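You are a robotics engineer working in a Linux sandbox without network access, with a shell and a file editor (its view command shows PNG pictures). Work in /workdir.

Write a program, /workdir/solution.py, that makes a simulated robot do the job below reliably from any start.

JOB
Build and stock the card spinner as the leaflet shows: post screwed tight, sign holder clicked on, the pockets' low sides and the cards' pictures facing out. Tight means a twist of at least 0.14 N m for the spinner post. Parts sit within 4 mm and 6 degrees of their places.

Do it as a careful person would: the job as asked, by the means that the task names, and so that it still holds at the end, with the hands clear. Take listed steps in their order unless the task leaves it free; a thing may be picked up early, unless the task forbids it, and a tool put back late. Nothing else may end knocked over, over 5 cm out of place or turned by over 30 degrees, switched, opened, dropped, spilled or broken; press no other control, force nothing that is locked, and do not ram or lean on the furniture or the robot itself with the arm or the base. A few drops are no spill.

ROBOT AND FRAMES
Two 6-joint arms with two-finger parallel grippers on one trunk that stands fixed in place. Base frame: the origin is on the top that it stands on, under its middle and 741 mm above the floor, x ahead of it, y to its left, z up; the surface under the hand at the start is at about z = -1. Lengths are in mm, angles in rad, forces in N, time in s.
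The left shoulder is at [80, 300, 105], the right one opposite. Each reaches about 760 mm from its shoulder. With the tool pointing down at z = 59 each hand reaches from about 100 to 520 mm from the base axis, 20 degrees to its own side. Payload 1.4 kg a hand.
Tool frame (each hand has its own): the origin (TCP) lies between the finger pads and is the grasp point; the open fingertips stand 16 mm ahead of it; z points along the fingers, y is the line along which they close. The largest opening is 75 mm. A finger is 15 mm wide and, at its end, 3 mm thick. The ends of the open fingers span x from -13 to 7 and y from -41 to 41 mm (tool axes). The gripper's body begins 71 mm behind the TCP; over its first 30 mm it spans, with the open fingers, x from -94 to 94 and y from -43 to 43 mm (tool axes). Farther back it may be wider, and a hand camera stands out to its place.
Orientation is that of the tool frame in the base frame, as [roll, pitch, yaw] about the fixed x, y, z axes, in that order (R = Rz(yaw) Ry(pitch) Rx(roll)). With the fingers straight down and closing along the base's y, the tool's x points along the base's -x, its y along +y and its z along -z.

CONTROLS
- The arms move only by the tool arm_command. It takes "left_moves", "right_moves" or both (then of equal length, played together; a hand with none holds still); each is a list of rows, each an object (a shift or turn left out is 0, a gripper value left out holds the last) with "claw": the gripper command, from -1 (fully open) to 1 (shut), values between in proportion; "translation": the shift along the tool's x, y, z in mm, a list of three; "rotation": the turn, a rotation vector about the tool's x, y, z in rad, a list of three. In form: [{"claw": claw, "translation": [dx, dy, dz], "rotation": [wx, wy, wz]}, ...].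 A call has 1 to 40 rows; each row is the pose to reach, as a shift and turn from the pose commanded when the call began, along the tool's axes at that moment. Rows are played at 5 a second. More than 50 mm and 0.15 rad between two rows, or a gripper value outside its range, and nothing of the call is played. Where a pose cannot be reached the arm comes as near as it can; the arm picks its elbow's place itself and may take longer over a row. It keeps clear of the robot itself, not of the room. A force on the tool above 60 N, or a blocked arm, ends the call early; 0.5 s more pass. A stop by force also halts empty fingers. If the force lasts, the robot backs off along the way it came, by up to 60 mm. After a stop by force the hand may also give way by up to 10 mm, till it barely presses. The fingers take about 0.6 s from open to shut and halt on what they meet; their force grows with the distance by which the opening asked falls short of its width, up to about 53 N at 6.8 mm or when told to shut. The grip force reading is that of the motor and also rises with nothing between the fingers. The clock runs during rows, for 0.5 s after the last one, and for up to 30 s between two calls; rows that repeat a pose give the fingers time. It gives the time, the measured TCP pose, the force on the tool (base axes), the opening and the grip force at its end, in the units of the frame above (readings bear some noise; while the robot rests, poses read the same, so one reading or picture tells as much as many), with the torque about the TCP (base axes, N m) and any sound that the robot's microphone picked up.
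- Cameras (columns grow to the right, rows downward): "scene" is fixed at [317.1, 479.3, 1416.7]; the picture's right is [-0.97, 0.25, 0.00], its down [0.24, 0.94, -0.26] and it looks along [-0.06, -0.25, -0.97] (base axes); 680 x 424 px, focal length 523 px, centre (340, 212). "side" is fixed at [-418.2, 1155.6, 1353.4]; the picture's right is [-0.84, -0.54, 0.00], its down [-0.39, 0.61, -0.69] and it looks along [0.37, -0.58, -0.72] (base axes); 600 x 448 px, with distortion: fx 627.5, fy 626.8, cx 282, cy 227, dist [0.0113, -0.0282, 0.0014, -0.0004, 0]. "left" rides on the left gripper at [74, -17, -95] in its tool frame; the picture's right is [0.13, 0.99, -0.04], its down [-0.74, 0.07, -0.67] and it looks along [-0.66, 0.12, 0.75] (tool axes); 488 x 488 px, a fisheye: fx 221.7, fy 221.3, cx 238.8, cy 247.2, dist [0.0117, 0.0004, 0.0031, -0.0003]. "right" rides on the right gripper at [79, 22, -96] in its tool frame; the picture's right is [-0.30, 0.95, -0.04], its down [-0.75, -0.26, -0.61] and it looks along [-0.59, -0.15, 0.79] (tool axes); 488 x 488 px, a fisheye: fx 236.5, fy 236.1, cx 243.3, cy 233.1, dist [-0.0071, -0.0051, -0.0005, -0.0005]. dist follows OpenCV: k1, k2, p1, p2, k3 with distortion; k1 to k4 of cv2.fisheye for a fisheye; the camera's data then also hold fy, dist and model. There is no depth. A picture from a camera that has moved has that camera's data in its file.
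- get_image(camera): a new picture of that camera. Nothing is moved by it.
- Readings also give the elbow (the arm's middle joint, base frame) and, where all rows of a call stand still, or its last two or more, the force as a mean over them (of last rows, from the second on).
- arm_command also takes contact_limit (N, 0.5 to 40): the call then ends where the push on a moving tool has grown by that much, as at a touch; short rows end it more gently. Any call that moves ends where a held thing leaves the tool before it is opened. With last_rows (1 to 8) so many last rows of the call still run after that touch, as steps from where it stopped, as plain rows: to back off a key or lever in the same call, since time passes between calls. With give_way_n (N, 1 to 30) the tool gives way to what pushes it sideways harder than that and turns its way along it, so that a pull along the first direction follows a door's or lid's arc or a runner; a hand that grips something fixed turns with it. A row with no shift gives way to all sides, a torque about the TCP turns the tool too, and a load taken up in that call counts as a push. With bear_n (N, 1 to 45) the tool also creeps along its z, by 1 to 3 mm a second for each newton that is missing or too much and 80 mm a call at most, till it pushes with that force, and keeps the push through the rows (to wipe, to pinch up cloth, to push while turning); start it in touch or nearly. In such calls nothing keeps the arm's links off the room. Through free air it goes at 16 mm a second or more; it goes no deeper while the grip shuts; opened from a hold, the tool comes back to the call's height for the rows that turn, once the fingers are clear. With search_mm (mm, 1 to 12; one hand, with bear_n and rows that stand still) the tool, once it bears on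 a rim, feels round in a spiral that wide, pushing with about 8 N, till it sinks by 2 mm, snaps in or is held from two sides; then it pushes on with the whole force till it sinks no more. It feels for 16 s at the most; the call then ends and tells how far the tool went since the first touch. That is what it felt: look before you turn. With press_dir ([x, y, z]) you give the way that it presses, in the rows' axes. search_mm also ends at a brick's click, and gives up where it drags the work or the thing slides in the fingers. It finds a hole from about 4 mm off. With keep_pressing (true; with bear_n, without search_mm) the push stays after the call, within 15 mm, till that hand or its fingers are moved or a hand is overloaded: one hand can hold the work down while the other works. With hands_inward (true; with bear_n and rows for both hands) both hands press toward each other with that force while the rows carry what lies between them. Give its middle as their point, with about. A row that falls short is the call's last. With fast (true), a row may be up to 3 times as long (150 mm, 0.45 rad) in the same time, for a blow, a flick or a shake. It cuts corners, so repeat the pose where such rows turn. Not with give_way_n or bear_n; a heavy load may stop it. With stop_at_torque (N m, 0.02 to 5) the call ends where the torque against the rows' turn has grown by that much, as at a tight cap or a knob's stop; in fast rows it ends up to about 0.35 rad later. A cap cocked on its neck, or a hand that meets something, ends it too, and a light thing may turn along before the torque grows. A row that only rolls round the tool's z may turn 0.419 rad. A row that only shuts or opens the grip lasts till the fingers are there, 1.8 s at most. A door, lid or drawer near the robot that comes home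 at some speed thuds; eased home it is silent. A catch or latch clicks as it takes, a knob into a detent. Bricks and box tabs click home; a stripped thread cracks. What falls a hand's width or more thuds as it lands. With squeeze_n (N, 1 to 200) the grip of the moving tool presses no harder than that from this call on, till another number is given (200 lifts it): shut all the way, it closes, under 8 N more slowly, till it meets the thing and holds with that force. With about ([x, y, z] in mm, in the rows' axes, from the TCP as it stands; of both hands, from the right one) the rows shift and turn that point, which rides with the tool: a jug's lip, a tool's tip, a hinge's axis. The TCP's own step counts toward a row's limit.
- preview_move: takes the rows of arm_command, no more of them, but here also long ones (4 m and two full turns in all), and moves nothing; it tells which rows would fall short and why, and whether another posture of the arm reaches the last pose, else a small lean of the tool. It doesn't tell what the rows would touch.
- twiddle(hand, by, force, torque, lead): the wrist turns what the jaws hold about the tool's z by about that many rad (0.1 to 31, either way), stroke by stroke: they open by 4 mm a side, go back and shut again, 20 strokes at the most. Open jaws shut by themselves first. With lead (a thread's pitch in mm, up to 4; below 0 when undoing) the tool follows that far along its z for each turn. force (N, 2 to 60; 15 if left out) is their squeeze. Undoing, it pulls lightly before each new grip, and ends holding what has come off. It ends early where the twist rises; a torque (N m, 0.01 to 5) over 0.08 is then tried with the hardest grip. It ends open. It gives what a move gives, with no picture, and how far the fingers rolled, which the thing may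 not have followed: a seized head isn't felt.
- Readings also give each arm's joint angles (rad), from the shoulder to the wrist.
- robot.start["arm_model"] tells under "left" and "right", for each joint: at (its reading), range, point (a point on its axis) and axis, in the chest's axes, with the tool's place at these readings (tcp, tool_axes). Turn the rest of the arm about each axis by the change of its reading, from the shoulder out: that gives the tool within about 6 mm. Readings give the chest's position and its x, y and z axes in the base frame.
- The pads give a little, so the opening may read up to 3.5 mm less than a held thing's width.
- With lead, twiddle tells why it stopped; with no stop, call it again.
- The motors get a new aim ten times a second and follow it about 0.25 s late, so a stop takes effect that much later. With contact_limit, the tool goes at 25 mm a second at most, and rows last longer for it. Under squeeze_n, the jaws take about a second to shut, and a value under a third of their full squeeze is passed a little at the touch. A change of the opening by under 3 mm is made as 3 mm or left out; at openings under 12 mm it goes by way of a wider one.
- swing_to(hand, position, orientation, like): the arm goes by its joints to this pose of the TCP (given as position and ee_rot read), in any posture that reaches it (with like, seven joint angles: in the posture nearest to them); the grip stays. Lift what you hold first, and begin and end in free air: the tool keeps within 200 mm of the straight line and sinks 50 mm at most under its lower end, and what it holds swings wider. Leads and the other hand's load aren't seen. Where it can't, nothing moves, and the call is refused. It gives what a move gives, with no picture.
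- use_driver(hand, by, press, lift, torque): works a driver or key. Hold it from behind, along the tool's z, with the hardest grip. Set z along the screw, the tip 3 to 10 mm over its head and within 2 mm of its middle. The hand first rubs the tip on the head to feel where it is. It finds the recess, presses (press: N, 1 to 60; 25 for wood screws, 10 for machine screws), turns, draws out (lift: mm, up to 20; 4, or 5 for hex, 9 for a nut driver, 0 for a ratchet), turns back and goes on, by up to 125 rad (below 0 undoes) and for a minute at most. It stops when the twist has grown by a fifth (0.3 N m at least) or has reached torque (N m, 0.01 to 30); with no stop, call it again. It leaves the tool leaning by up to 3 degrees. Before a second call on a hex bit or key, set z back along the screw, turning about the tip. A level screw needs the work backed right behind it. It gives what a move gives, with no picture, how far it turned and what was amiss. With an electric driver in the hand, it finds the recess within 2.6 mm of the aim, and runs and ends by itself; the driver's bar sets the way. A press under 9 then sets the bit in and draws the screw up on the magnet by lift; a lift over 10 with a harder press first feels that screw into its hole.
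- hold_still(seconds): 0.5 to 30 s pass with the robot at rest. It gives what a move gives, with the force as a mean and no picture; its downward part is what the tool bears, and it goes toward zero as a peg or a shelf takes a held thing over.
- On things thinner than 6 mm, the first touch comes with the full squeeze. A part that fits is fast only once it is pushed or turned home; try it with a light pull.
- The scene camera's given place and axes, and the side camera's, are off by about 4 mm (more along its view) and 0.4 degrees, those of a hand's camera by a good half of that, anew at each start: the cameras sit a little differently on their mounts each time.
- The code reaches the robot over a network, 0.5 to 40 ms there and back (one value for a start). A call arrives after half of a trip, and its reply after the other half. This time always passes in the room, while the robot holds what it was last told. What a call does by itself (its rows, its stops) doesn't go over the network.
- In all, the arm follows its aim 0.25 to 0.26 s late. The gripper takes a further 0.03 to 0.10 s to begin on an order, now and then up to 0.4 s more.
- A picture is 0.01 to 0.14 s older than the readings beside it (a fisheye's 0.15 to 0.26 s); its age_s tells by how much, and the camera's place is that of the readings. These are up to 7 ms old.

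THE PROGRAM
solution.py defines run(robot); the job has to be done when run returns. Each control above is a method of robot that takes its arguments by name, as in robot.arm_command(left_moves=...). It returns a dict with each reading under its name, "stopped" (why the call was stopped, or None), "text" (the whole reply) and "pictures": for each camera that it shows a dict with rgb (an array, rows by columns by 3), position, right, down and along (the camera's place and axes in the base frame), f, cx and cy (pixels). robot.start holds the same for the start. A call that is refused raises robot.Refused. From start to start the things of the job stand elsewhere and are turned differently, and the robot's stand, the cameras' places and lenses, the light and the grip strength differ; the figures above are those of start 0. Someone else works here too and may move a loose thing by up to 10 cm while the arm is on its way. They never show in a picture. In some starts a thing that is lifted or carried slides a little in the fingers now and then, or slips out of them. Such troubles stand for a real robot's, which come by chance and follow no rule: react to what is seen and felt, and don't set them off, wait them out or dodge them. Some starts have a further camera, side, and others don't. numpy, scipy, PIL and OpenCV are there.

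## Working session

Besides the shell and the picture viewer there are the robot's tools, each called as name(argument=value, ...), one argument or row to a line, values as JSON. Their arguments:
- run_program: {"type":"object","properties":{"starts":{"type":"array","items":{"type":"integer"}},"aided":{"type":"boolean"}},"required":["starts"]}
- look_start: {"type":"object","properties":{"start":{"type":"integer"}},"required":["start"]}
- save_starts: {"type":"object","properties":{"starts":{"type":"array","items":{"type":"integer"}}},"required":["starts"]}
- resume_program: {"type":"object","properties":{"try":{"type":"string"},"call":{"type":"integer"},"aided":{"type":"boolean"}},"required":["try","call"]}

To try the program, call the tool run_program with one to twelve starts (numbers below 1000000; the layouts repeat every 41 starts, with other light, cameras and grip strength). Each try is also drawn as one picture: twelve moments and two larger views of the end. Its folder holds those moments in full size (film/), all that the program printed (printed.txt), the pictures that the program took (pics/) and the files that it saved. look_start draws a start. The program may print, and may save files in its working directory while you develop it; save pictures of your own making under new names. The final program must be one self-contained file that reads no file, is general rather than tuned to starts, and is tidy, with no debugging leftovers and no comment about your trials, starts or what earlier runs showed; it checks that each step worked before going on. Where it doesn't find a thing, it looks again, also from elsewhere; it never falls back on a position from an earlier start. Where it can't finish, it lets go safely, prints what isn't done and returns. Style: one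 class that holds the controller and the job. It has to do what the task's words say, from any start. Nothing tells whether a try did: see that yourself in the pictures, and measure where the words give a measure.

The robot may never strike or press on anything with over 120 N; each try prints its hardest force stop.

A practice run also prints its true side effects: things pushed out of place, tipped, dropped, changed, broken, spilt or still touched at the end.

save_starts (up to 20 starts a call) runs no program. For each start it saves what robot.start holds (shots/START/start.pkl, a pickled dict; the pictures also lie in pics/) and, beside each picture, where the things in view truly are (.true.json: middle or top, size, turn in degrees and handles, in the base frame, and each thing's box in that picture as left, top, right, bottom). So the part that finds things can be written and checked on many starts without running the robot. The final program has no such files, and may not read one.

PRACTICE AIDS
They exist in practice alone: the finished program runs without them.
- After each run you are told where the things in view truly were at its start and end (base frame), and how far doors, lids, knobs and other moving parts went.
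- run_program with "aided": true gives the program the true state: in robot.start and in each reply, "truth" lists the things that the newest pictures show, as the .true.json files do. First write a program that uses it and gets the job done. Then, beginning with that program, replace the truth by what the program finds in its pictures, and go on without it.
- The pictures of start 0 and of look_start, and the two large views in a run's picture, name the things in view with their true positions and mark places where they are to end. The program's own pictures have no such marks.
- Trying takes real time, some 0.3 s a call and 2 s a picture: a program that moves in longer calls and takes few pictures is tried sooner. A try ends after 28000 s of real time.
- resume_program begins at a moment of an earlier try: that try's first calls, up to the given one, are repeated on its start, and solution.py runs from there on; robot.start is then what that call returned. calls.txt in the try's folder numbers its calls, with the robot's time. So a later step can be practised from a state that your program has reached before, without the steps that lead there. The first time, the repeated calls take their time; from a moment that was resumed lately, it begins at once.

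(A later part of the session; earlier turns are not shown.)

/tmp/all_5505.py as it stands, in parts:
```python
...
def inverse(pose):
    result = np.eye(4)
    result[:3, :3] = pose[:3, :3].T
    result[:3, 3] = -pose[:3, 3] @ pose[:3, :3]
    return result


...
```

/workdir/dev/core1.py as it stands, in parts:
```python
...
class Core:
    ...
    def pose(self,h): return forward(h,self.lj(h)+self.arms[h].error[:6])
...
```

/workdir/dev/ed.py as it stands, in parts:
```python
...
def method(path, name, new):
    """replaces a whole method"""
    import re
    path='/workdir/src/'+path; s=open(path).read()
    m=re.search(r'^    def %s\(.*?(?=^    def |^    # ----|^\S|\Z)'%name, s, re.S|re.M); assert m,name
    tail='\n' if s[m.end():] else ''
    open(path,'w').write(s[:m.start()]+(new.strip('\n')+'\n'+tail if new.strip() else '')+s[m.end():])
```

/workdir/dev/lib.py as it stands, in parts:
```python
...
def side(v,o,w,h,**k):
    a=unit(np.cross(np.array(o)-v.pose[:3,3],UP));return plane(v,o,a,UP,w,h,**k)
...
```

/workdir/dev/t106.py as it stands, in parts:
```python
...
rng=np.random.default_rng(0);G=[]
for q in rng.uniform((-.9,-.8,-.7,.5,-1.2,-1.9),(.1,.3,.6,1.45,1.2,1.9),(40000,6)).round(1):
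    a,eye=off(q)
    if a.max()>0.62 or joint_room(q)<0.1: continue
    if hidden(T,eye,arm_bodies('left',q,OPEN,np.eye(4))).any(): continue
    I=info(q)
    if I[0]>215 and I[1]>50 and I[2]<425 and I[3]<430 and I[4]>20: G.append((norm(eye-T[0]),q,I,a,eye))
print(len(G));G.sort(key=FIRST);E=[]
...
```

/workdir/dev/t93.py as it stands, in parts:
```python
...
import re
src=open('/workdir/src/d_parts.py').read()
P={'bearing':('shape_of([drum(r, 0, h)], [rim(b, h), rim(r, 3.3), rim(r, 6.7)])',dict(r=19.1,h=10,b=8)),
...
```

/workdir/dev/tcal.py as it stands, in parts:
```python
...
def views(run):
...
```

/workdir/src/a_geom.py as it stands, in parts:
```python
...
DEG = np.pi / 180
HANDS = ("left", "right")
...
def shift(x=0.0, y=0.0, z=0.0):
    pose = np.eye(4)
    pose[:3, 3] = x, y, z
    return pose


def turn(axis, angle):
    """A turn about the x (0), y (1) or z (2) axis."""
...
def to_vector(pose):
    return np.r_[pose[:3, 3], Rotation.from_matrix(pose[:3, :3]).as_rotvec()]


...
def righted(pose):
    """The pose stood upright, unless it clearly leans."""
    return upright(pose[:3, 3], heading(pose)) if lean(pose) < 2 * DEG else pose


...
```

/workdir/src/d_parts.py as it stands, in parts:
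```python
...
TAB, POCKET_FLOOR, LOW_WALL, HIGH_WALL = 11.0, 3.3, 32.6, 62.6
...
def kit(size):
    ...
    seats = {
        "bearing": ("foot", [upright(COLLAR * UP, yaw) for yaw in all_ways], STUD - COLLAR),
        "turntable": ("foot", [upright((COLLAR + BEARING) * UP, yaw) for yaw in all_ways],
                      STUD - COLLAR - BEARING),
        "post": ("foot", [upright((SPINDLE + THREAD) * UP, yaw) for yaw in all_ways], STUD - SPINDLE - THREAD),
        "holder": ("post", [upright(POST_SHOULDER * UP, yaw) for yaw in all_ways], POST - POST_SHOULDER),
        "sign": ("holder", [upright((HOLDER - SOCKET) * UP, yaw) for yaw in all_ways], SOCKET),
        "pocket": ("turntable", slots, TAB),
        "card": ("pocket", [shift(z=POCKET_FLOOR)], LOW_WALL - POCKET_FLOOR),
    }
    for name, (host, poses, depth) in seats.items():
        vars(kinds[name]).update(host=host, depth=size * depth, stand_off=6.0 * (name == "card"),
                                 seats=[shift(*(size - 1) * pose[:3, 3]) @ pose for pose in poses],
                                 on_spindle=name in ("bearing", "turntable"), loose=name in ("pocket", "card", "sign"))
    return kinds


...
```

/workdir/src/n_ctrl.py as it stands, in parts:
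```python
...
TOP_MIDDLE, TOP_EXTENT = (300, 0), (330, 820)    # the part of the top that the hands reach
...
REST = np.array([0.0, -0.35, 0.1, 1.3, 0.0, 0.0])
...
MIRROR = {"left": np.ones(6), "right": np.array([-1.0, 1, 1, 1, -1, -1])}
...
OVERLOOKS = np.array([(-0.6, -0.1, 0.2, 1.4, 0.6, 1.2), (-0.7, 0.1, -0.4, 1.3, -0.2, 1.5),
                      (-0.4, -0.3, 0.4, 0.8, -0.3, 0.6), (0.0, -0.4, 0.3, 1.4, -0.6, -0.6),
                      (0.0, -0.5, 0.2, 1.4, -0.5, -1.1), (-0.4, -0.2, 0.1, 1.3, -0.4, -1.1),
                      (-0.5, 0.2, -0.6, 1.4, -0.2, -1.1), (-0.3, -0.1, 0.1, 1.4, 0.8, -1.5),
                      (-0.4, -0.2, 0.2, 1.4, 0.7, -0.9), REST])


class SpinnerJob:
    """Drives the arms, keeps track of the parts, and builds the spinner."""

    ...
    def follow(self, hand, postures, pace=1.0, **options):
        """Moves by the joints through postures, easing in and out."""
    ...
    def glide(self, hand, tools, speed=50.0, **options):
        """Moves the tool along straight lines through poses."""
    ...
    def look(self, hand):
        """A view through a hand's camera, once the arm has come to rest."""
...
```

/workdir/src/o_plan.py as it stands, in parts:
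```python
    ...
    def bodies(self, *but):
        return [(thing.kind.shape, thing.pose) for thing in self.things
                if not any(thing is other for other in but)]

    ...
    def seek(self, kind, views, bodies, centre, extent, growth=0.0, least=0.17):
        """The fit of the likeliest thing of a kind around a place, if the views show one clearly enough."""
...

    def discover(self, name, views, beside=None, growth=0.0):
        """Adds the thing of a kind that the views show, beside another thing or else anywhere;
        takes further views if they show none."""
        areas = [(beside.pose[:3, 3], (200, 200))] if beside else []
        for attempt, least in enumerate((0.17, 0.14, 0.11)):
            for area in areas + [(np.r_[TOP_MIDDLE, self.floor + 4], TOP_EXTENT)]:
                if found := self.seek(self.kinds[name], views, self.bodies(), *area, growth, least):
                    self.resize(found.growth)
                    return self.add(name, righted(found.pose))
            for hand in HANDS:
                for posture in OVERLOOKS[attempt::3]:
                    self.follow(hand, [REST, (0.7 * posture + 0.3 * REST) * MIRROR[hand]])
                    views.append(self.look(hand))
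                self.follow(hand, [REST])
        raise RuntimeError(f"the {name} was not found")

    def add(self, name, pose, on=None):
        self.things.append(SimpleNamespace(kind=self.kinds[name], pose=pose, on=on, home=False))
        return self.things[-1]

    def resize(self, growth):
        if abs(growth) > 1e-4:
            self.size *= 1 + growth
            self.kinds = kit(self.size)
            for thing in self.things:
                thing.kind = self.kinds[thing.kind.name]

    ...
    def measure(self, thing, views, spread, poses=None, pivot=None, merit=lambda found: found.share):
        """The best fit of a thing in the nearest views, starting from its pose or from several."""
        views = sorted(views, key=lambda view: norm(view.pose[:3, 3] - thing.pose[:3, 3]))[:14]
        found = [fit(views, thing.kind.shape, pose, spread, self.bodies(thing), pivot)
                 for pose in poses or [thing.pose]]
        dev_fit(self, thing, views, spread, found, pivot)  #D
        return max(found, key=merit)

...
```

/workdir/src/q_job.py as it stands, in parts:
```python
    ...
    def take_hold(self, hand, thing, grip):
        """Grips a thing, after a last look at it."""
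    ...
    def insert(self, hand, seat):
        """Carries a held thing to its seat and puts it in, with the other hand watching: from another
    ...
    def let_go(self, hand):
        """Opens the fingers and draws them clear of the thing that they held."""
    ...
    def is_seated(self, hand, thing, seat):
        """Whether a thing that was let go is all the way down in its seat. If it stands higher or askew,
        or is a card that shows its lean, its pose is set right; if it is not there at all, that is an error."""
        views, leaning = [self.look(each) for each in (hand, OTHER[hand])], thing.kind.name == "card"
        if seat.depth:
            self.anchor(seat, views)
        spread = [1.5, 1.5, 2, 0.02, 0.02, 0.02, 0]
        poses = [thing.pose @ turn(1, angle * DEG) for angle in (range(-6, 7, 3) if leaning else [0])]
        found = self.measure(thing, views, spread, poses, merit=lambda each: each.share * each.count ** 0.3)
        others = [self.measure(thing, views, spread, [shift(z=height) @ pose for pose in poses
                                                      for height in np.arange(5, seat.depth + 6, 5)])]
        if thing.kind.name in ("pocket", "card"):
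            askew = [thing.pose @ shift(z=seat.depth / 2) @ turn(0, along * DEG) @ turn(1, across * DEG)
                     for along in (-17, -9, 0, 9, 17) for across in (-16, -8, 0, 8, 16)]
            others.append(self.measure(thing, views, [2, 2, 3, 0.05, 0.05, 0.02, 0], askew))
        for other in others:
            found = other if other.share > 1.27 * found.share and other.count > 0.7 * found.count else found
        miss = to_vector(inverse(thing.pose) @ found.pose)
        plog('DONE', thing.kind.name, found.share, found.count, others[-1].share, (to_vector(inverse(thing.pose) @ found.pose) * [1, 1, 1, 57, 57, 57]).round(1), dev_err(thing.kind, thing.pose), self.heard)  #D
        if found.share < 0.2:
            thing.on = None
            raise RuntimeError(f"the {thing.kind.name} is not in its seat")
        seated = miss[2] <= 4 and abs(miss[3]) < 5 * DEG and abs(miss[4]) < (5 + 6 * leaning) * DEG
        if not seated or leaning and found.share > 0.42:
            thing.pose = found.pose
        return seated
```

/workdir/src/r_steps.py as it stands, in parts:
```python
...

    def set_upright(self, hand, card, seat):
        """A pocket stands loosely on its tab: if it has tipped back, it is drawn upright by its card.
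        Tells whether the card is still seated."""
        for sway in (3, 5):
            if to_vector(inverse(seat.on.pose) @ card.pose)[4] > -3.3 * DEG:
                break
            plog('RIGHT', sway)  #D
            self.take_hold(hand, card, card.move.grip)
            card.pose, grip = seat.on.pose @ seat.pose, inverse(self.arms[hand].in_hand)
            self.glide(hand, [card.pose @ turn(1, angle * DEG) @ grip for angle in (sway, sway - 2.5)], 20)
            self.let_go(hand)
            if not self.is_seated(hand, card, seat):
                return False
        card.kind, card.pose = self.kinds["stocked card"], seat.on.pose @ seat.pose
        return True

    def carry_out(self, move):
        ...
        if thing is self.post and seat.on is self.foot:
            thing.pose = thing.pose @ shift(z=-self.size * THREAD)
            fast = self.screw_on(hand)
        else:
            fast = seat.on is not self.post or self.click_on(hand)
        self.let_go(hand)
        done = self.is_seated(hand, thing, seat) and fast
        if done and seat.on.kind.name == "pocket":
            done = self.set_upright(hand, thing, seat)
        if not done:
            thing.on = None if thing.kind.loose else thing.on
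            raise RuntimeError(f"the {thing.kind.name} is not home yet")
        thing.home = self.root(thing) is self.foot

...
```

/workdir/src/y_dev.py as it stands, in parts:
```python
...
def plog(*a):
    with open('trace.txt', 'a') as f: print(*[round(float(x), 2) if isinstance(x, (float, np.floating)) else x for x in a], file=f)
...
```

```bash
cd /workdir/dev; sed -i 's/a.max()>0.62/a.max()>0.85/; s/I\[0\]>215/I[0]>180/; s/I\[2\]<425/I[2]<440/; s/(.1,.3,.6,1.45,1.2,1.9)/(.3,.3,.6,1.45,1.2,1.9)/; s/^for q in OVERLOOKS.*//; s/G.append((norm(eye-T\[0\])/G.append((1000*a.max()/' t106.py; python3 t106.py | head -14
```

```text
14
751 [-0.  -0.7  0.4  1.4  0.6 -1.4] [195.  69. 416. 345. 204.] [0.53 0.75 0.33 0.29] [211. 233. 252.]
774 [-0.3 -0.4  0.3  1.4  1.2  1.8] [210.  66. 436. 360. 187.] [0.64 0.77 0.55 0.33] [250. 357. 455.]
775 [ 0.1 -0.6  0.1  1.4  0.5 -1.5] [226.  69. 419. 348. 210.] [0.57 0.78 0.37 0.38] [250. 239. 342.]
782 [-0.1 -0.2 -0.1  1.4  0.8 -1.9] [226.  69. 405. 403. 207.] [0.59 0.78 0.41 0.45] [381. 236. 335.]
800 [-0.1 -0.6  0.5  1.2  0.9 -1.7] [188.  69. 412. 356. 223.] [0.58 0.8  0.4  0.43] [289. 253. 230.]
820 [ 0.1 -0.7 -0.2  1.4  0.6 -1.7] [226.  69. 418. 346. 221.] [0.64 0.82 0.48 0.57] [212. 251. 466.]
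824 [ 0.1 -0.7  0.5  1.4  0.9 -1.3] [187.  67. 436. 345. 239.] [0.6  0.82 0.44 0.55] [199. 289. 206.]
845 [-0.2 -0.1  0.3  1.3  1.1  1.6] [192.  66. 438. 406. 193.] [0.73 0.84 0.65 0.43] [314. 370. 386.]
```

```bash
cd /workdir; cat > /tmp/e.py <<'E'
import sys; sys.path.insert(0,'/workdir/dev'); from ed import *
sub('n_ctrl.py','''                      (-0.4, -0.2, 0.2, 1.4, 0.7, -0.9), REST])
''','''                      (-0.4, -0.2, 0.2, 1.4, 0.7, -0.9), REST])
# Others, from which it sees the end of the top on its own side.
SIDE_LOOKS = np.array([(0.1, -0.6, 0.1, 1.4, 0.5, -1.5), (-0.1, -0.2, -0.1, 1.4, 0.8, -1.9),
                       (0.1, -0.7, -0.2, 1.4, 0.6, -1.7), (-0.3, -0.4, 0.3, 1.4, 1.2, 1.8)])
''')
method('o_plan.py','discover','''    def discover(self, name, views, beside=None, growth=0.0):
        """Adds the thing of a kind that the views show, beside another thing or else anywhere;
        takes further views if they show none."""
        areas, others = [(beside.pose[:3, 3], (200, 200))] if beside else [], 0.7 * OVERLOOKS[:-1] + 0.3 * REST
        for postures, least in (([], 0.17), (SIDE_LOOKS, 0.16), (others[::2], 0.14), (others[1::2], 0.11)):
            for hand, posture in itertools.product(HANDS, postures):
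                self.follow(hand, [REST, posture * MIRROR[hand]])
                views.append(self.look(hand))
                self.follow(hand, [REST])
            for area in areas + [(np.r_[TOP_MIDDLE, self.floor + 4], TOP_EXTENT)]:
                if found := self.seek(self.kinds[name], views, self.bodies(), *area, growth, least):
                    self.resize(found.growth)
                    return self.add(name, righted(found.pose))
        raise RuntimeError(f"the {name} was not found")
''')
sub('d_parts.py','''[shift(z=POCKET_FLOOR)]''','''[shift(0.8, 0, POCKET_FLOOR) @ turn(1, -2.5 * DEG)]''')
sub('q_job.py','''(range(-6, 7, 3) if leaning else [0])]
        found = self.measure(thing, views, spread, poses, merit''','''(range(-3, 10, 3) if leaning else [0])]
        found = self.measure(thing, views, spread, poses, merit''')
sub('q_job.py','''            found = other if other.share > 1.27 * found.share and other.count > 0.7 * found.count else found
''','''            clearer = other.share > max(1.27, 1 + 3 / np.sqrt(found.count + 1)) * found.share
            found = other if clearer and other.count > 0.7 * found.count else found
''')
method('r_steps.py','set_upright','''    def true_up(self, hand, card, seat):
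        """Sways a card back that has fallen forward in its pocket, and draws a pocket upright that has
        tipped back on its loose tab. Tells whether the card is still seated."""
        for more in range(3):
            slant = to_vector(inverse(seat.on.pose) @ card.pose)[4]
            if -3.3 * DEG < slant < 1.2 * DEG:
                break
            plog('RIGHT', slant / DEG)  #D
            self.take_hold(hand, card, card.move.grip)
            card.pose, grip = seat.on.pose @ seat.pose, inverse(self.arms[hand].in_hand)
            sways = [5.5 + more, 0.7 + more] if slant < 0 else [-0.7 * more]
            self.glide(hand, [card.pose @ turn(1, angle * DEG) @ grip for angle in sways], 20)
            self.let_go(hand)
            if not self.is_seated(hand, card, seat):
                return False
        card.kind, card.pose = self.kinds["stocked card"], seat.on.pose @ shift(z=self.size * POCKET_FLOOR)
        return True
''')
sub('r_steps.py','self.set_upright(','self.true_up(')
E
python3 /tmp/e.py; ./build.sh exp/e10.py; python3 dev/done.py 067 | cut -c1-220 | head -24; python3 dev/t101.py 067
```

```text
bearing 9 share [0.61 0.61 0.63 0.63 0.64] 0.64 dev p90/max [0.2 0.1 0.7 0.4 0.4 0. ] [0.3 0.3 0.9 0.6 0.4 0. ]
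turntable 9 share [0.74 0.76 0.77 0.77 0.78] 0.78 dev p90/max [0.2 0.2 0.2 0.1 0.2 0.3] [0.3 0.3 0.2 0.2 0.2 0.3]
post 9 share [0.47 0.67 0.68 0.69 0.69] 0.69 dev p90/max [0.3 0.2 0.6 0.5 0.3 0. ] [0.3 0.3 0.7 0.5 0.5 0. ]
pocket 45 share [0.46 0.5  0.55 0.56 0.57] 0.71 dev p90/max [0.6 0.6 1.2 0.8 1.5 0.5] [1.2 0.9 1.6 1.7 2.2 1. ]
card 46 share [0.55 0.55 0.57 0.58 0.58] 0.67 dev p90/max [1.5 1.  0.8 0.4 3.6 1. ] [ 2.4  1.5 13.7  0.7  4.1  1.3]
holder 10 share [0.55 0.58 0.58 0.59 0.6 ] 0.61 dev p90/max [0.4 0.2 0.2 0.5 0.2 0. ] [0.4 0.4 0.4 0.5 0.3 0. ]
sign 9 share [0.46 0.47 0.47 0.49 0.56] 0.56 dev p90/max [0.3 0.7 0.6 0.3 0.5 0.4] [0.3 0.8 0.7 0.4 0.6 0.5]
bearing 9 median [0.3, 0.1, -0.1, 0.61, 1.0, 0.0] lateral [0.7 1.  1.1 1.1] z [0.3 0.6 1. ] pecks [0 9]
turntable 9 median [0.2, 0.3, -2.0, 0.62, 1.0, 0.0] lateral [0.7 1.9 2.2 2.3] z [0.6 1.2 1.3] pecks [0 8 1]
post 9 median [0.5, -0.2, 0.4, 0.69, 1.0, 0.0] lateral [1.  1.2 1.3 1.7] z [0.7 1.  1.1] pecks [0 9]
holder 10 median [-0.1, -0.1, 0.5, 0.56, 1.0, 0.0] lateral [0.5 0.7 1.  1.3] z [0.6 1.1 1.5] pecks [1 9]
sign 9 median [0.0, -0.1, -0.1, 0.54, 1.0, 0.0] lateral [0.5 0.9 1.1 1.1] z [0.4 0.7 0.7] pecks [0 9]
pocket 45 median [0.3, -0.1, 0.2, 0.65, 1.0, 0.0] lateral [0.8 1.  1.3 1.6] z [0.4 1.3 1.3] pecks [ 0 42  2  0  1]
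     067_start529 [ 0.8 -1.4  0.5  0.5  4.   0. ]
card 46 median [0.25, 0.2, -0.75, 0.68, 1.0, 0.0] lateral [0.8 1.1 1.3 1.5] z [0.6 1.3 1.4] pecks [ 0 46]
```

run_program(
  starts=[532,527,573,534,539,543,548,553,557,562],
  aided=true,
)

```text
start 532: the program ran to its end; ended at 2368 s after 1399 calls; force stops 0; side effects: none; picture: runs/068_start532/film.png
truly, at the start (base frame, mm): thrust bearing middle [49.0, 505.0, 8.0], turned -131.0 degrees; spinner turntable middle [70.0, 656.0, 21.0], turned 165.0 degrees; oval sign middle [194.0, 572.0, 33.0], turned -59.0 degrees; card pocket middle [146.0, 147.0, 35.0], turned 106.0 degrees; sleeved greeting middle [178.0, 47.0, 66.0], turned -74.0 degrees; card pocket middle [188.0, 158.0, 35.0], turned 106.0 degrees; sleeved greeting middle [219.0, 59.0, 66.0], turned -74.0 degrees; card pocket middle [229.0, 170.0, 35.0], turned -73.0 degrees; sleeved greeting middle [261.0, 70.0, 66.0], turned -74.0 degrees; card pocket middle [270.0, 182.0, 35.0], turned 106.0 degrees; sleeved greeting middle [302.0, 82.0, 66.0], turned -74.0 degrees; card pocket middle [312.0, 194.0, 35.0], turned 106.0 degrees; sleeved greeting middle [343.0, 94.0, 66.0], turned -74.0 degrees; spinner post middle [123.0, 553.0, 57.0], turned 46.0 degrees; sign holder middle [97.0, 524.0, 17.0], turned 11.0 degrees; card spinner leaflet middle [446.0, 366.0, 128.0], turned -82.0 degrees
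truly, at the end (base frame, mm): thrust bearing middle [247.0, 396.0, 19.0], turned 143.0 degrees; spinner turntable middle [247.0, 396.0, 41.0], turned 138.0 degrees; oval sign middle [247.0, 396.0, 204.0], turned -150.0 degrees; card pocket middle [313.0, 366.0, 62.0], turned 66.0 degrees; sleeved greeting middle [313.0, 367.0, 96.0], turned 66.0 degrees; card pocket middle [240.0, 324.0, 62.0], turned -7.0 degrees; sleeved greeting middle [239.0, 322.0, 96.0], turned -7.0 degrees; card pocket middle [295.0, 450.0, 62.0], turned 139.0 degrees; sleeved greeting middle [176.0, 378.0, 96.0], turned -78.0 degrees; card pocket middle [211.0, 458.0, 62.0], turned -150.0 degrees; sleeved greeting middle [296.0, 452.0, 96.0], turned 139.0 degrees; card pocket middle [177.0, 380.0, 62.0], turned -78.0 degrees; sleeved greeting middle [210.0, 460.0, 96.0], turned -150.0 degrees; spinner post middle [247.0, 396.0, 117.0], turned 176.0 degrees; sign holder middle [247.0, 396.0, 176.0], turned -48.0 degrees; tea towel middle [295.0, -210.0, 16.0], its own corners [[330.0, -333.0, -4.0], [343.0, -185.0, -3.0], [245.0, -128.0, -4.0], [221.0, -301.0, -4.0]], 22% lying open
Looking again: the post cannot be turned in this grip.
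The spinner is built and stocked.

start 527: the program ran to its end; ended at 762 s after 368 calls; force stops 0; side effects: none; picture: runs/068_start527/film.png
truly, at the start (base frame, mm): thrust bearing middle [219.0, 41.0, 12.0], turned 156.0 degrees; spinner turntable middle [299.0, 249.0, 26.0], turned -126.0 degrees; oval sign middle [370.0, 102.0, 38.0], turned -70.0 degrees; card pocket middle [308.0, -298.0, 40.0], turned 103.0 degrees; sleeved greeting middle [329.0, -403.0, 71.0], turned -77.0 degrees; card pocket middle [351.0, -288.0, 40.0], turned 103.0 degrees; sleeved greeting middle [372.0, -393.0, 71.0], turned -77.0 degrees; card pocket middle [394.0, -278.0, 40.0], turned 103.0 degrees; sleeved greeting middle [415.0, -383.0, 71.0], turned -77.0 degrees; card pocket middle [437.0, -267.0, 40.0], turned 103.0 degrees; sleeved greeting middle [462.0, -372.0, 71.0], turned -77.0 degrees; card pocket middle [480.0, -257.0, 40.0], turned 103.0 degrees; sleeved greeting middle [501.0, -363.0, 71.0], turned -77.0 degrees; spinner post middle [319.0, 76.0, 63.0], turned -40.0 degrees; sign holder middle [268.0, 57.0, 21.0], turned -3.0 degrees; turntable board middle [259.0, 161.0, 10.0], turned -70.0 degrees
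truly, at the end (base frame, mm): thrust bearing middle [416.0, -51.0, 23.0], turned 127.0 degrees; spinner turntable middle [295.0, -84.0, 35.0], turned 106.0 degrees; oval sign middle [133.0, -49.0, 39.0], turned 156.0 degrees; card pocket middle [308.0, -298.0, 40.0], turned 103.0 degrees; sleeved greeting middle [329.0, -403.0, 71.0], turned -77.0 degrees; card pocket middle [351.0, -288.0, 40.0], turned 103.0 degrees; sleeved greeting middle [372.0, -393.0, 71.0], turned -77.0 degrees; card pocket middle [394.0, -278.0, 40.0], turned 103.0 degrees; sleeved greeting middle [415.0, -383.0, 71.0], turned -77.0 degrees; card pocket middle [437.0, -267.0, 40.0], turned 103.0 degrees; sleeved greeting middle [462.0, -372.0, 71.0], turned -77.0 degrees; card pocket middle [480.0, -257.0, 40.0], turned 103.0 degrees; sleeved greeting middle [501.0, -363.0, 71.0], turned -77.0 degrees; spinner post middle [144.0, 7.0, 64.0], turned -167.0 degrees; sign holder middle [162.0, 56.0, 23.0], turned -135.0 degrees; yellow t-shirt middle [189.0, 482.0, 27.0], its own corners (two of the hem, then the upper outer ends) [[198.0, 534.0, 0.0], [208.0, 469.0, -1.0], [229.0, 404.0, -1.0], [138.0, 537.0, -1.0]], the middle of its top edge [188.0, 425.0, 20.0], 20% lying open
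Looking again: the turntable has turned in the fingers.
Looking again: the turntable is not between the fingers.
Looking again: a pose is out of reach.
Looking again: the turntable is not between the fingers.
Stopping: the turntable cannot be made out in the fingers.
Not done: the turntable on the bearing, the post screwed tight, the pockets in their slots, the cards in the pockets, the holder clicked on, the sign in its holder.

start 573: the program ran to its end; ended at 1879 s after 1049 calls; force stops 0; side effects: none; picture: runs/068_start573/film.png
truly, at the start (base frame, mm): thrust bearing middle [49.0, 505.0, 8.0], turned -131.0 degrees; spinner turntable middle [70.0, 656.0, 21.0], turned 165.0 degrees; oval sign middle [194.0, 572.0, 33.0], turned -59.0 degrees; card pocket middle [146.0, 147.0, 35.0], turned 106.0 degrees; sleeved greeting middle [178.0, 47.0, 66.0], turned -74.0 degrees; card pocket middle [188.0, 158.0, 35.0], turned 106.0 degrees; sleeved greeting middle [219.0, 59.0, 66.0], turned -74.0 degrees; card pocket middle [229.0, 170.0, 35.0], turned -73.0 degrees; sleeved greeting middle [261.0, 70.0, 66.0], turned -74.0 degrees; card pocket middle [270.0, 182.0, 35.0], turned 106.0 degrees; sleeved greeting middle [302.0, 82.0, 66.0], turned -74.0 degrees; card pocket middle [312.0, 194.0, 35.0], turned 106.0 degrees; sleeved greeting middle [343.0, 94.0, 66.0], turned -74.0 degrees; spinner post middle [123.0, 553.0, 57.0], turned 46.0 degrees; sign holder middle [97.0, 524.0, 17.0], turned 11.0 degrees; card spinner leaflet middle [446.0, 366.0, 128.0], turned -82.0 degrees
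truly, at the end (base frame, mm): thrust bearing middle [250.0, 397.0, 19.0], turned 90.0 degrees; spinner turntable middle [250.0, 398.0, 41.0], turned 136.0 degrees; oval sign middle [251.0, 397.0, 204.0], turned -150.0 degrees; card pocket middle [315.0, 365.0, 62.0], turned 63.0 degrees; sleeved greeting middle [315.0, 365.0, 96.0], turned 63.0 degrees; card pocket middle [240.0, 326.0, 62.0], turned -9.0 degrees; sleeved greeting middle [241.0, 326.0, 96.0], turned -9.0 degrees; card pocket middle [300.0, 450.0, 62.0], turned 136.0 degrees; sleeved greeting middle [177.0, 386.0, 96.0], turned -80.0 degrees; card pocket middle [216.0, 461.0, 62.0], turned -152.0 degrees; sleeved greeting middle [300.0, 449.0, 96.0], turned 136.0 degrees; card pocket middle [179.0, 385.0, 62.0], turned -80.0 degrees; sleeved greeting middle [216.0, 463.0, 96.0], turned -152.0 degrees; spinner post middle [250.0, 397.0, 117.0], turned 163.0 degrees; sign holder middle [250.0, 397.0, 176.0], turned -48.0 degrees; tea towel middle [295.0, -210.0, 16.0], its own corners [[330.0, -333.0, -4.0], [343.0, -185.0, -3.0], [245.0, -128.0, -4.0], [221.0, -301.0, -4.0]], 22% lying open
The spinner is built and stocked.

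start 534: the program ran to its end; ended at 2177 s after 1218 calls; force stops 0; side effects: none; picture: runs/068_start534/film.png
truly, at the start (base frame, mm): thrust bearing middle [271.0, 341.0, 10.0], turned 120.0 degrees; spinner turntable middle [371.0, 469.0, 24.0], turned -168.0 degrees; oval sign middle [445.0, 297.0, 37.0], turned -109.0 degrees; card pocket middle [237.0, -53.0, 39.0], turned 83.0 degrees; sleeved greeting middle [227.0, -164.0, 72.0], turned -97.0 degrees; card pocket middle [283.0, -58.0, 39.0], turned 83.0 degrees; sleeved greeting middle [272.0, -169.0, 72.0], turned -97.0 degrees; card pocket middle [328.0, -64.0, 39.0], turned 83.0 degrees; sleeved greeting middle [318.0, -175.0, 72.0], turned -97.0 degrees; card pocket middle [373.0, -70.0, 39.0], turned 83.0 degrees; sleeved greeting middle [363.0, -181.0, 72.0], turned -97.0 degrees; card pocket middle [419.0, -76.0, 39.0], turned 83.0 degrees; sleeved greeting middle [408.0, -186.0, 72.0], turned -97.0 degrees; spinner post middle [392.0, 304.0, 63.0], turned 133.0 degrees; sign holder middle [511.0, 289.0, 10.0], turned 81.0 degrees; turntable board middle [366.0, 433.0, 8.0], turned -98.0 degrees
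truly, at the end (base frame, mm): thrust bearing middle [419.0, 135.0, 22.0], turned 53.0 degrees; spinner turntable middle [420.0, 135.0, 45.0], turned 111.0 degrees; oval sign middle [419.0, 135.0, 219.0], turned -30.0 degrees; card pocket middle [415.0, 212.0, 67.0], turned -176.0 degrees; sleeved greeting middle [493.0, 165.0, 104.0], turned 111.0 degrees; card pocket middle [491.0, 164.0, 67.0], turned 111.0 degrees; sleeved greeting middle [414.0, 214.0, 104.0], turned -176.0 degrees; card pocket middle [345.0, 155.0, 67.0], turned -105.0 degrees; sleeved greeting middle [344.0, 154.0, 104.0], turned -104.0 degrees; card pocket middle [377.0, 71.0, 67.0], turned -33.0 degrees; sleeved greeting middle [376.0, 71.0, 104.0], turned -32.0 degrees; card pocket middle [468.0, 75.0, 67.0], turned 39.0 degrees; sleeved greeting middle [469.0, 74.0, 104.0], turned 39.0 degrees; spinner post middle [419.0, 136.0, 126.0], turned -97.0 degrees; sign holder middle [419.0, 136.0, 189.0], turned 67.0 degrees; tea towel middle [239.0, -449.0, 17.0], its own corners [[226.0, -576.0, -3.0], [293.0, -444.0, -2.0], [224.0, -355.0, -3.0], [137.0, -506.0, -3.0]], 22% lying open
The spinner is built and stocked.

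start 539: the program ran to its end; ended at 1975 s after 1124 calls; force stops 0; side effects: none; picture: runs/068_start539/film.png
truly, at the start (base frame, mm): thrust bearing middle [141.0, 463.0, 4.0], turned 58.0 degrees; spinner turntable middle [175.0, 611.0, 17.0], turned -141.0 degrees; oval sign middle [303.0, 526.0, 29.0], turned -15.0 degrees; card pocket middle [201.0, 122.0, 31.0], turned 99.0 degrees; sleeved greeting middle [215.0, 18.0, 62.0], turned -81.0 degrees; card pocket middle [244.0, 129.0, 31.0], turned 99.0 degrees; sleeved greeting middle [258.0, 25.0, 62.0], turned -81.0 degrees; card pocket middle [286.0, 136.0, 31.0], turned 99.0 degrees; sleeved greeting middle [300.0, 32.0, 62.0], turned -81.0 degrees; card pocket middle [328.0, 143.0, 31.0], turned 99.0 degrees; sleeved greeting middle [342.0, 39.0, 62.0], turned -81.0 degrees; card pocket middle [371.0, 150.0, 31.0], turned 99.0 degrees; sleeved greeting middle [385.0, 46.0, 62.0], turned -81.0 degrees; spinner post middle [221.0, 495.0, 54.0], turned -84.0 degrees; sign holder middle [200.0, 464.0, 13.0], turned 8.0 degrees; tea towel middle [320.0, -265.0, 12.0], its own corners [[345.0, -391.0, -8.0], [370.0, -244.0, -7.0], [276.0, -180.0, -8.0], [239.0, -351.0, -8.0]], 22% lying open
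truly, at the end (base frame, mm): thrust bearing middle [295.0, 338.0, 15.0], turned -56.0 degrees; spinner turntable middle [295.0, 338.0, 37.0], turned 106.0 degrees; oval sign middle [295.0, 338.0, 200.0], turned 15.0 degrees; card pocket middle [365.0, 357.0, 58.0], turned 106.0 degrees; sleeved greeting middle [225.0, 365.0, 92.0], turned -110.0 degrees; card pocket middle [298.0, 410.0, 58.0], turned 178.0 degrees; sleeved greeting middle [298.0, 412.0, 92.0], turned 178.0 degrees; card pocket middle [228.0, 363.0, 58.0], turned -110.0 degrees; sleeved greeting middle [367.0, 357.0, 92.0], turned 106.0 degrees; card pocket middle [335.0, 278.0, 58.0], turned 35.0 degrees; sleeved greeting middle [336.0, 279.0, 92.0], turned 35.0 degrees; card pocket middle [251.0, 281.0, 58.0], turned -38.0 degrees; sleeved greeting middle [251.0, 282.0, 92.0], turned -38.0 degrees; spinner post middle [295.0, 338.0, 113.0], turned -51.0 degrees; sign holder middle [295.0, 338.0, 172.0], turned 52.0 degrees; tea towel middle [320.0, -265.0, 12.0], its own corners [[345.0, -391.0, -8.0], [370.0, -244.0, -7.0], [276.0, -180.0, -8.0], [239.0, -351.0, -8.0]], 22% lying open
The spinner is built and stocked.

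start 543: the program ran to its end; ended at 2024 s after 1120 calls; force stops 0; side effects: none; picture: runs/068_start543/film.png
truly, at the start (base frame, mm): thrust bearing middle [208.0, 77.0, 14.0], turned -67.0 degrees; spinner turntable middle [262.0, 226.0, 27.0], turned -74.0 degrees; oval sign middle [382.0, 106.0, 39.0], turned -75.0 degrees; card pocket middle [286.0, -292.0, 42.0], turned -82.0 degrees; sleeved greeting middle [297.0, -400.0, 73.0], turned -82.0 degrees; card pocket middle [330.0, -286.0, 42.0], turned 98.0 degrees; sleeved greeting middle [341.0, -394.0, 73.0], turned -82.0 degrees; card pocket middle [374.0, -280.0, 42.0], turned 98.0 degrees; sleeved greeting middle [385.0, -388.0, 73.0], turned -82.0 degrees; card pocket middle [418.0, -274.0, 42.0], turned 98.0 degrees; sleeved greeting middle [429.0, -382.0, 73.0], turned -82.0 degrees; card pocket middle [463.0, -268.0, 42.0], turned 98.0 degrees; sleeved greeting middle [474.0, -376.0, 73.0], turned -82.0 degrees; spinner post middle [314.0, 96.0, 65.0], turned 179.0 degrees; sign holder middle [275.0, 71.0, 23.0], turned -61.0 degrees; turntable board middle [268.0, 191.0, 11.0], turned -80.0 degrees
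truly, at the end (base frame, mm): thrust bearing middle [339.0, -39.0, 25.0], turned -93.0 degrees; spinner turntable middle [338.0, -38.0, 47.0], turned -62.0 degrees; oval sign middle [338.0, -39.0, 217.0], turned -45.0 degrees; card pocket middle [413.0, -48.0, 69.0], turned 82.0 degrees; sleeved greeting middle [282.0, 16.0, 105.0], turned -133.0 degrees; card pocket middle [272.0, -74.0, 69.0], turned -62.0 degrees; sleeved greeting middle [270.0, -75.0, 105.0], turned -62.0 degrees; card pocket middle [352.0, -112.0, 69.0], turned 11.0 degrees; sleeved greeting middle [371.0, 31.0, 105.0], turned 155.0 degrees; card pocket middle [370.0, 29.0, 69.0], turned 155.0 degrees; sleeved greeting middle [415.0, -48.0, 105.0], turned 82.0 degrees; card pocket middle [284.0, 13.0, 69.0], turned -133.0 degrees; sleeved greeting middle [353.0, -112.0, 105.0], turned 11.0 degrees; spinner post middle [338.0, -39.0, 126.0], turned 69.0 degrees; sign holder middle [338.0, -39.0, 188.0], turned -61.0 degrees; yellow t-shirt middle [166.0, 498.0, 29.0], its own corners (two of the hem, then the upper outer ends) [[175.0, 549.0, 1.0], [184.0, 484.0, 1.0], [204.0, 419.0, 1.0], [115.0, 553.0, 1.0]], the middle of its top edge [163.0, 441.0, 22.0], 20% lying open
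The spinner is built and stocked.

start 548: the program ran to its end; ended at 2221 s after 1274 calls; force stops 0; side effects: none; picture: runs/068_start548/film.png
truly, at the start (base frame, mm): thrust bearing middle [179.0, -160.0, 3.0], turned -127.0 degrees; spinner turntable middle [234.0, -23.0, 16.0], turned -108.0 degrees; oval sign middle [344.0, -132.0, 27.0], turned 91.0 degrees; card pocket middle [83.0, -510.0, 29.0], turned 77.0 degrees; sleeved greeting middle [57.0, -608.0, 59.0], turned -103.0 degrees; card pocket middle [124.0, -519.0, 29.0], turned 77.0 degrees; sleeved greeting middle [98.0, -617.0, 59.0], turned -103.0 degrees; card pocket middle [164.0, -529.0, 29.0], turned 77.0 degrees; sleeved greeting middle [139.0, -627.0, 59.0], turned -103.0 degrees; card pocket middle [205.0, -538.0, 29.0], turned 77.0 degrees; sleeved greeting middle [179.0, -636.0, 59.0], turned -103.0 degrees; card pocket middle [245.0, -548.0, 29.0], turned -102.0 degrees; sleeved greeting middle [220.0, -646.0, 59.0], turned -103.0 degrees; spinner post middle [278.0, -146.0, 51.0], turned -120.0 degrees; sign holder middle [245.0, -158.0, 12.0], turned 77.0 degrees; yellow t-shirt middle [318.0, 246.0, 19.0], its own corners (two of the hem, then the upper outer ends) [[348.0, 288.0, -8.0], [328.0, 226.0, -9.0], [319.0, 158.0, -9.0], [296.0, 318.0, -9.0]], the middle of its top edge [291.0, 196.0, 12.0], 20% lying open
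truly, at the end (base frame, mm): thrust bearing middle [236.0, -384.0, 14.0], turned 113.0 degrees; spinner turntable middle [236.0, -383.0, 35.0], turned 98.0 degrees; oval sign middle [236.0, -383.0, 193.0], turned -29.0 degrees; card pocket middle [186.0, -432.0, 55.0], turned -46.0 degrees; sleeved greeting middle [248.0, -312.0, 89.0], turned 171.0 degrees; card pocket middle [268.0, -446.0, 55.0], turned 26.0 degrees; sleeved greeting middle [308.0, -374.0, 89.0], turned 99.0 degrees; card pocket middle [248.0, -314.0, 55.0], turned 171.0 degrees; sleeved greeting middle [174.0, -349.0, 89.0], turned -118.0 degrees; card pocket middle [306.0, -373.0, 55.0], turned 99.0 degrees; sleeved greeting middle [186.0, -431.0, 89.0], turned -46.0 degrees; card pocket middle [174.0, -351.0, 55.0], turned -118.0 degrees; sleeved greeting middle [267.0, -447.0, 89.0], turned 26.0 degrees; spinner post middle [236.0, -383.0, 108.0], turned -171.0 degrees; sign holder middle [236.0, -383.0, 166.0], turned -13.0 degrees; yellow t-shirt middle [318.0, 246.0, 19.0], its own corners (two of the hem, then the upper outer ends) [[348.0, 288.0, -8.0], [328.0, 226.0, -9.0], [319.0, 158.0, -9.0], [296.0, 318.0, -9.0]], the middle of its top edge [291.0, 196.0, 12.0], 20% lying open
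The spinner is built and stocked.

start 553: the program ran to its end; ended at 2109 s after 1185 calls; force stops 0; side effects: none; picture: runs/068_start553/film.png
truly, at the start (base frame, mm): thrust bearing middle [296.0, 277.0, 13.0], turned 18.0 degrees; spinner turntable middle [401.0, 390.0, 26.0], turned 95.0 degrees; oval sign middle [455.0, 249.0, 38.0], turned 77.0 degrees; card pocket middle [224.0, -51.0, 40.0], turned 79.0 degrees; sleeved greeting middle [201.0, -154.0, 71.0], turned -101.0 degrees; card pocket middle [267.0, -59.0, 40.0], turned 79.0 degrees; sleeved greeting middle [244.0, -162.0, 71.0], turned -101.0 degrees; card pocket middle [309.0, -67.0, 40.0], turned 79.0 degrees; sleeved greeting middle [287.0, -170.0, 71.0], turned -101.0 degrees; card pocket middle [352.0, -75.0, 40.0], turned 79.0 degrees; sleeved greeting middle [329.0, -178.0, 71.0], turned -101.0 degrees; card pocket middle [395.0, -83.0, 40.0], turned -102.0 degrees; sleeved greeting middle [372.0, -186.0, 71.0], turned -101.0 degrees; spinner post middle [396.0, 268.0, 63.0], turned -132.0 degrees; sign holder middle [347.0, 265.0, 22.0], turned 1.0 degrees; turntable board middle [393.0, 356.0, 11.0], turned -103.0 degrees
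truly, at the end (base frame, mm): thrust bearing middle [348.0, 82.0, 24.0], turned -33.0 degrees; spinner turntable middle [348.0, 82.0, 46.0], turned -177.0 degrees; oval sign middle [348.0, 82.0, 211.0], turned 150.0 degrees; card pocket middle [308.0, 21.0, 67.0], turned -32.0 degrees; sleeved greeting middle [419.0, 110.0, 102.0], turned 111.0 degrees; card pocket middle [277.0, 101.0, 67.0], turned -105.0 degrees; sleeved greeting middle [395.0, 25.0, 102.0], turned 39.0 degrees; card pocket middle [394.0, 25.0, 67.0], turned 39.0 degrees; sleeved greeting middle [343.0, 157.0, 102.0], turned -177.0 degrees; card pocket middle [344.0, 156.0, 67.0], turned -177.0 degrees; sleeved greeting middle [308.0, 18.0, 102.0], turned -32.0 degrees; card pocket middle [416.0, 109.0, 67.0], turned 111.0 degrees; sleeved greeting middle [277.0, 102.0, 102.0], turned -105.0 degrees; spinner post middle [348.0, 82.0, 123.0], turned -123.0 degrees; sign holder middle [348.0, 82.0, 183.0], turned -25.0 degrees; tea towel middle [201.0, -456.0, 21.0], its own corners [[184.0, -583.0, 0.0], [255.0, -453.0, 2.0], [188.0, -362.0, 0.0], [97.0, -511.0, 0.0]], 22% lying open
Looking again: the holder is not home yet.
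The spinner is built and stocked.

start 557: the program ran to its end; ended at 1932 s after 1069 calls; force stops 0; side effects: none; picture: runs/068_start557/film.png
truly, at the start (base frame, mm): thrust bearing middle [207.0, 249.0, 8.0], turned 53.0 degrees; spinner turntable middle [282.0, 377.0, 21.0], turned -120.0 degrees; oval sign middle [341.0, 262.0, 32.0], turned 67.0 degrees; card pocket middle [168.0, -121.0, 34.0], turned 94.0 degrees; sleeved greeting middle [171.0, -223.0, 64.0], turned -86.0 degrees; card pocket middle [210.0, -119.0, 34.0], turned 94.0 degrees; sleeved greeting middle [213.0, -220.0, 64.0], turned -86.0 degrees; card pocket middle [251.0, -116.0, 34.0], turned 94.0 degrees; sleeved greeting middle [255.0, -217.0, 64.0], turned -86.0 degrees; card pocket middle [293.0, -113.0, 34.0], turned 94.0 degrees; sleeved greeting middle [296.0, -215.0, 64.0], turned -86.0 degrees; card pocket middle [335.0, -110.0, 34.0], turned -87.0 degrees; sleeved greeting middle [338.0, -212.0, 64.0], turned -86.0 degrees; spinner post middle [312.0, 264.0, 56.0], turned -177.0 degrees; sign holder middle [257.0, 249.0, 16.0], turned -146.0 degrees; turntable board middle [282.0, 343.0, 6.0], turned -90.0 degrees
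truly, at the end (base frame, mm): thrust bearing middle [326.0, 118.0, 18.0], turned 95.0 degrees; spinner turntable middle [326.0, 118.0, 40.0], turned 124.0 degrees; oval sign middle [326.0, 118.0, 198.0], turned -165.0 degrees; card pocket middle [306.0, 185.0, 60.0], turned -164.0 degrees; sleeved greeting middle [255.0, 121.0, 94.0], turned -91.0 degrees; card pocket middle [303.0, 52.0, 60.0], turned -19.0 degrees; sleeved greeting middle [385.0, 159.0, 94.0], turned 124.0 degrees; card pocket middle [382.0, 74.0, 60.0], turned 53.0 degrees; sleeved greeting middle [382.0, 72.0, 94.0], turned 53.0 degrees; card pocket middle [256.0, 120.0, 60.0], turned -92.0 degrees; sleeved greeting middle [306.0, 185.0, 94.0], turned -164.0 degrees; card pocket middle [384.0, 158.0, 60.0], turned 124.0 degrees; sleeved greeting middle [304.0, 51.0, 94.0], turned -18.0 degrees; spinner post middle [326.0, 118.0, 114.0], turned -15.0 degrees; sign holder middle [326.0, 118.0, 171.0], turned -113.0 degrees; tea towel middle [192.0, -512.0, 16.0], its own corners [[184.0, -640.0, -4.0], [245.0, -505.0, -3.0], [172.0, -419.0, -4.0], [92.0, -574.0, -4.0]], 22% lying open
The spinner is built and stocked.

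start 562: the program ran to its end; ended at 2078 s after 1163 calls; force stops 0; side effects: none; picture: runs/068_start562/film.png
truly, at the start (base frame, mm): thrust bearing middle [230.0, 64.0, 4.0], turned -148.0 degrees; spinner turntable middle [272.0, 207.0, 17.0], turned 125.0 degrees; oval sign middle [392.0, 101.0, 29.0], turned 101.0 degrees; card pocket middle [311.0, -291.0, 31.0], turned 103.0 degrees; sleeved greeting middle [331.0, -391.0, 61.0], turned -77.0 degrees; card pocket middle [352.0, -281.0, 31.0], turned 105.0 degrees; sleeved greeting middle [372.0, -381.0, 61.0], turned -77.0 degrees; card pocket middle [393.0, -271.0, 31.0], turned -76.0 degrees; sleeved greeting middle [413.0, -372.0, 61.0], turned -77.0 degrees; card pocket middle [434.0, -262.0, 31.0], turned 103.0 degrees; sleeved greeting middle [454.0, -362.0, 61.0], turned -77.0 degrees; card pocket middle [475.0, -252.0, 31.0], turned 103.0 degrees; sleeved greeting middle [495.0, -352.0, 61.0], turned -77.0 degrees; spinner post middle [349.0, 86.0, 53.0], turned 117.0 degrees; sign holder middle [279.0, 76.0, 13.0], turned 51.0 degrees; turntable board middle [280.0, 174.0, 2.0], turned -76.0 degrees
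truly, at the end (base frame, mm): thrust bearing middle [412.0, -83.0, 15.0], turned -161.0 degrees; spinner turntable middle [412.0, -83.0, 36.0], turned 137.0 degrees; oval sign middle [412.0, -83.0, 196.0], turned 135.0 degrees; card pocket middle [404.0, -153.0, 56.0], turned -7.0 degrees; sleeved greeting middle [342.0, -97.0, 91.0], turned -79.0 degrees; card pocket middle [342.0, -97.0, 56.0], turned -79.0 degrees; sleeved greeting middle [377.0, -19.0, 91.0], turned -151.0 degrees; card pocket middle [476.0, -112.0, 56.0], turned 65.0 degrees; sleeved greeting middle [460.0, -30.0, 91.0], turned 137.0 degrees; card pocket middle [377.0, -21.0, 56.0], turned -151.0 degrees; sleeved greeting middle [479.0, -112.0, 91.0], turned 65.0 degrees; card pocket middle [460.0, -30.0, 56.0], turned 137.0 degrees; sleeved greeting middle [403.0, -152.0, 91.0], turned -7.0 degrees; spinner post middle [412.0, -83.0, 111.0], turned -158.0 degrees; sign holder middle [412.0, -83.0, 169.0], turned 21.0 degrees; yellow t-shirt middle [188.0, 491.0, 20.0], its own corners (two of the hem, then the upper outer ends) [[196.0, 542.0, -7.0], [206.0, 477.0, -8.0], [228.0, 413.0, -8.0], [136.0, 546.0, -8.0]], the middle of its top edge [186.0, 434.0, 13.0], 20% lying open
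The spinner is built and stocked.
```

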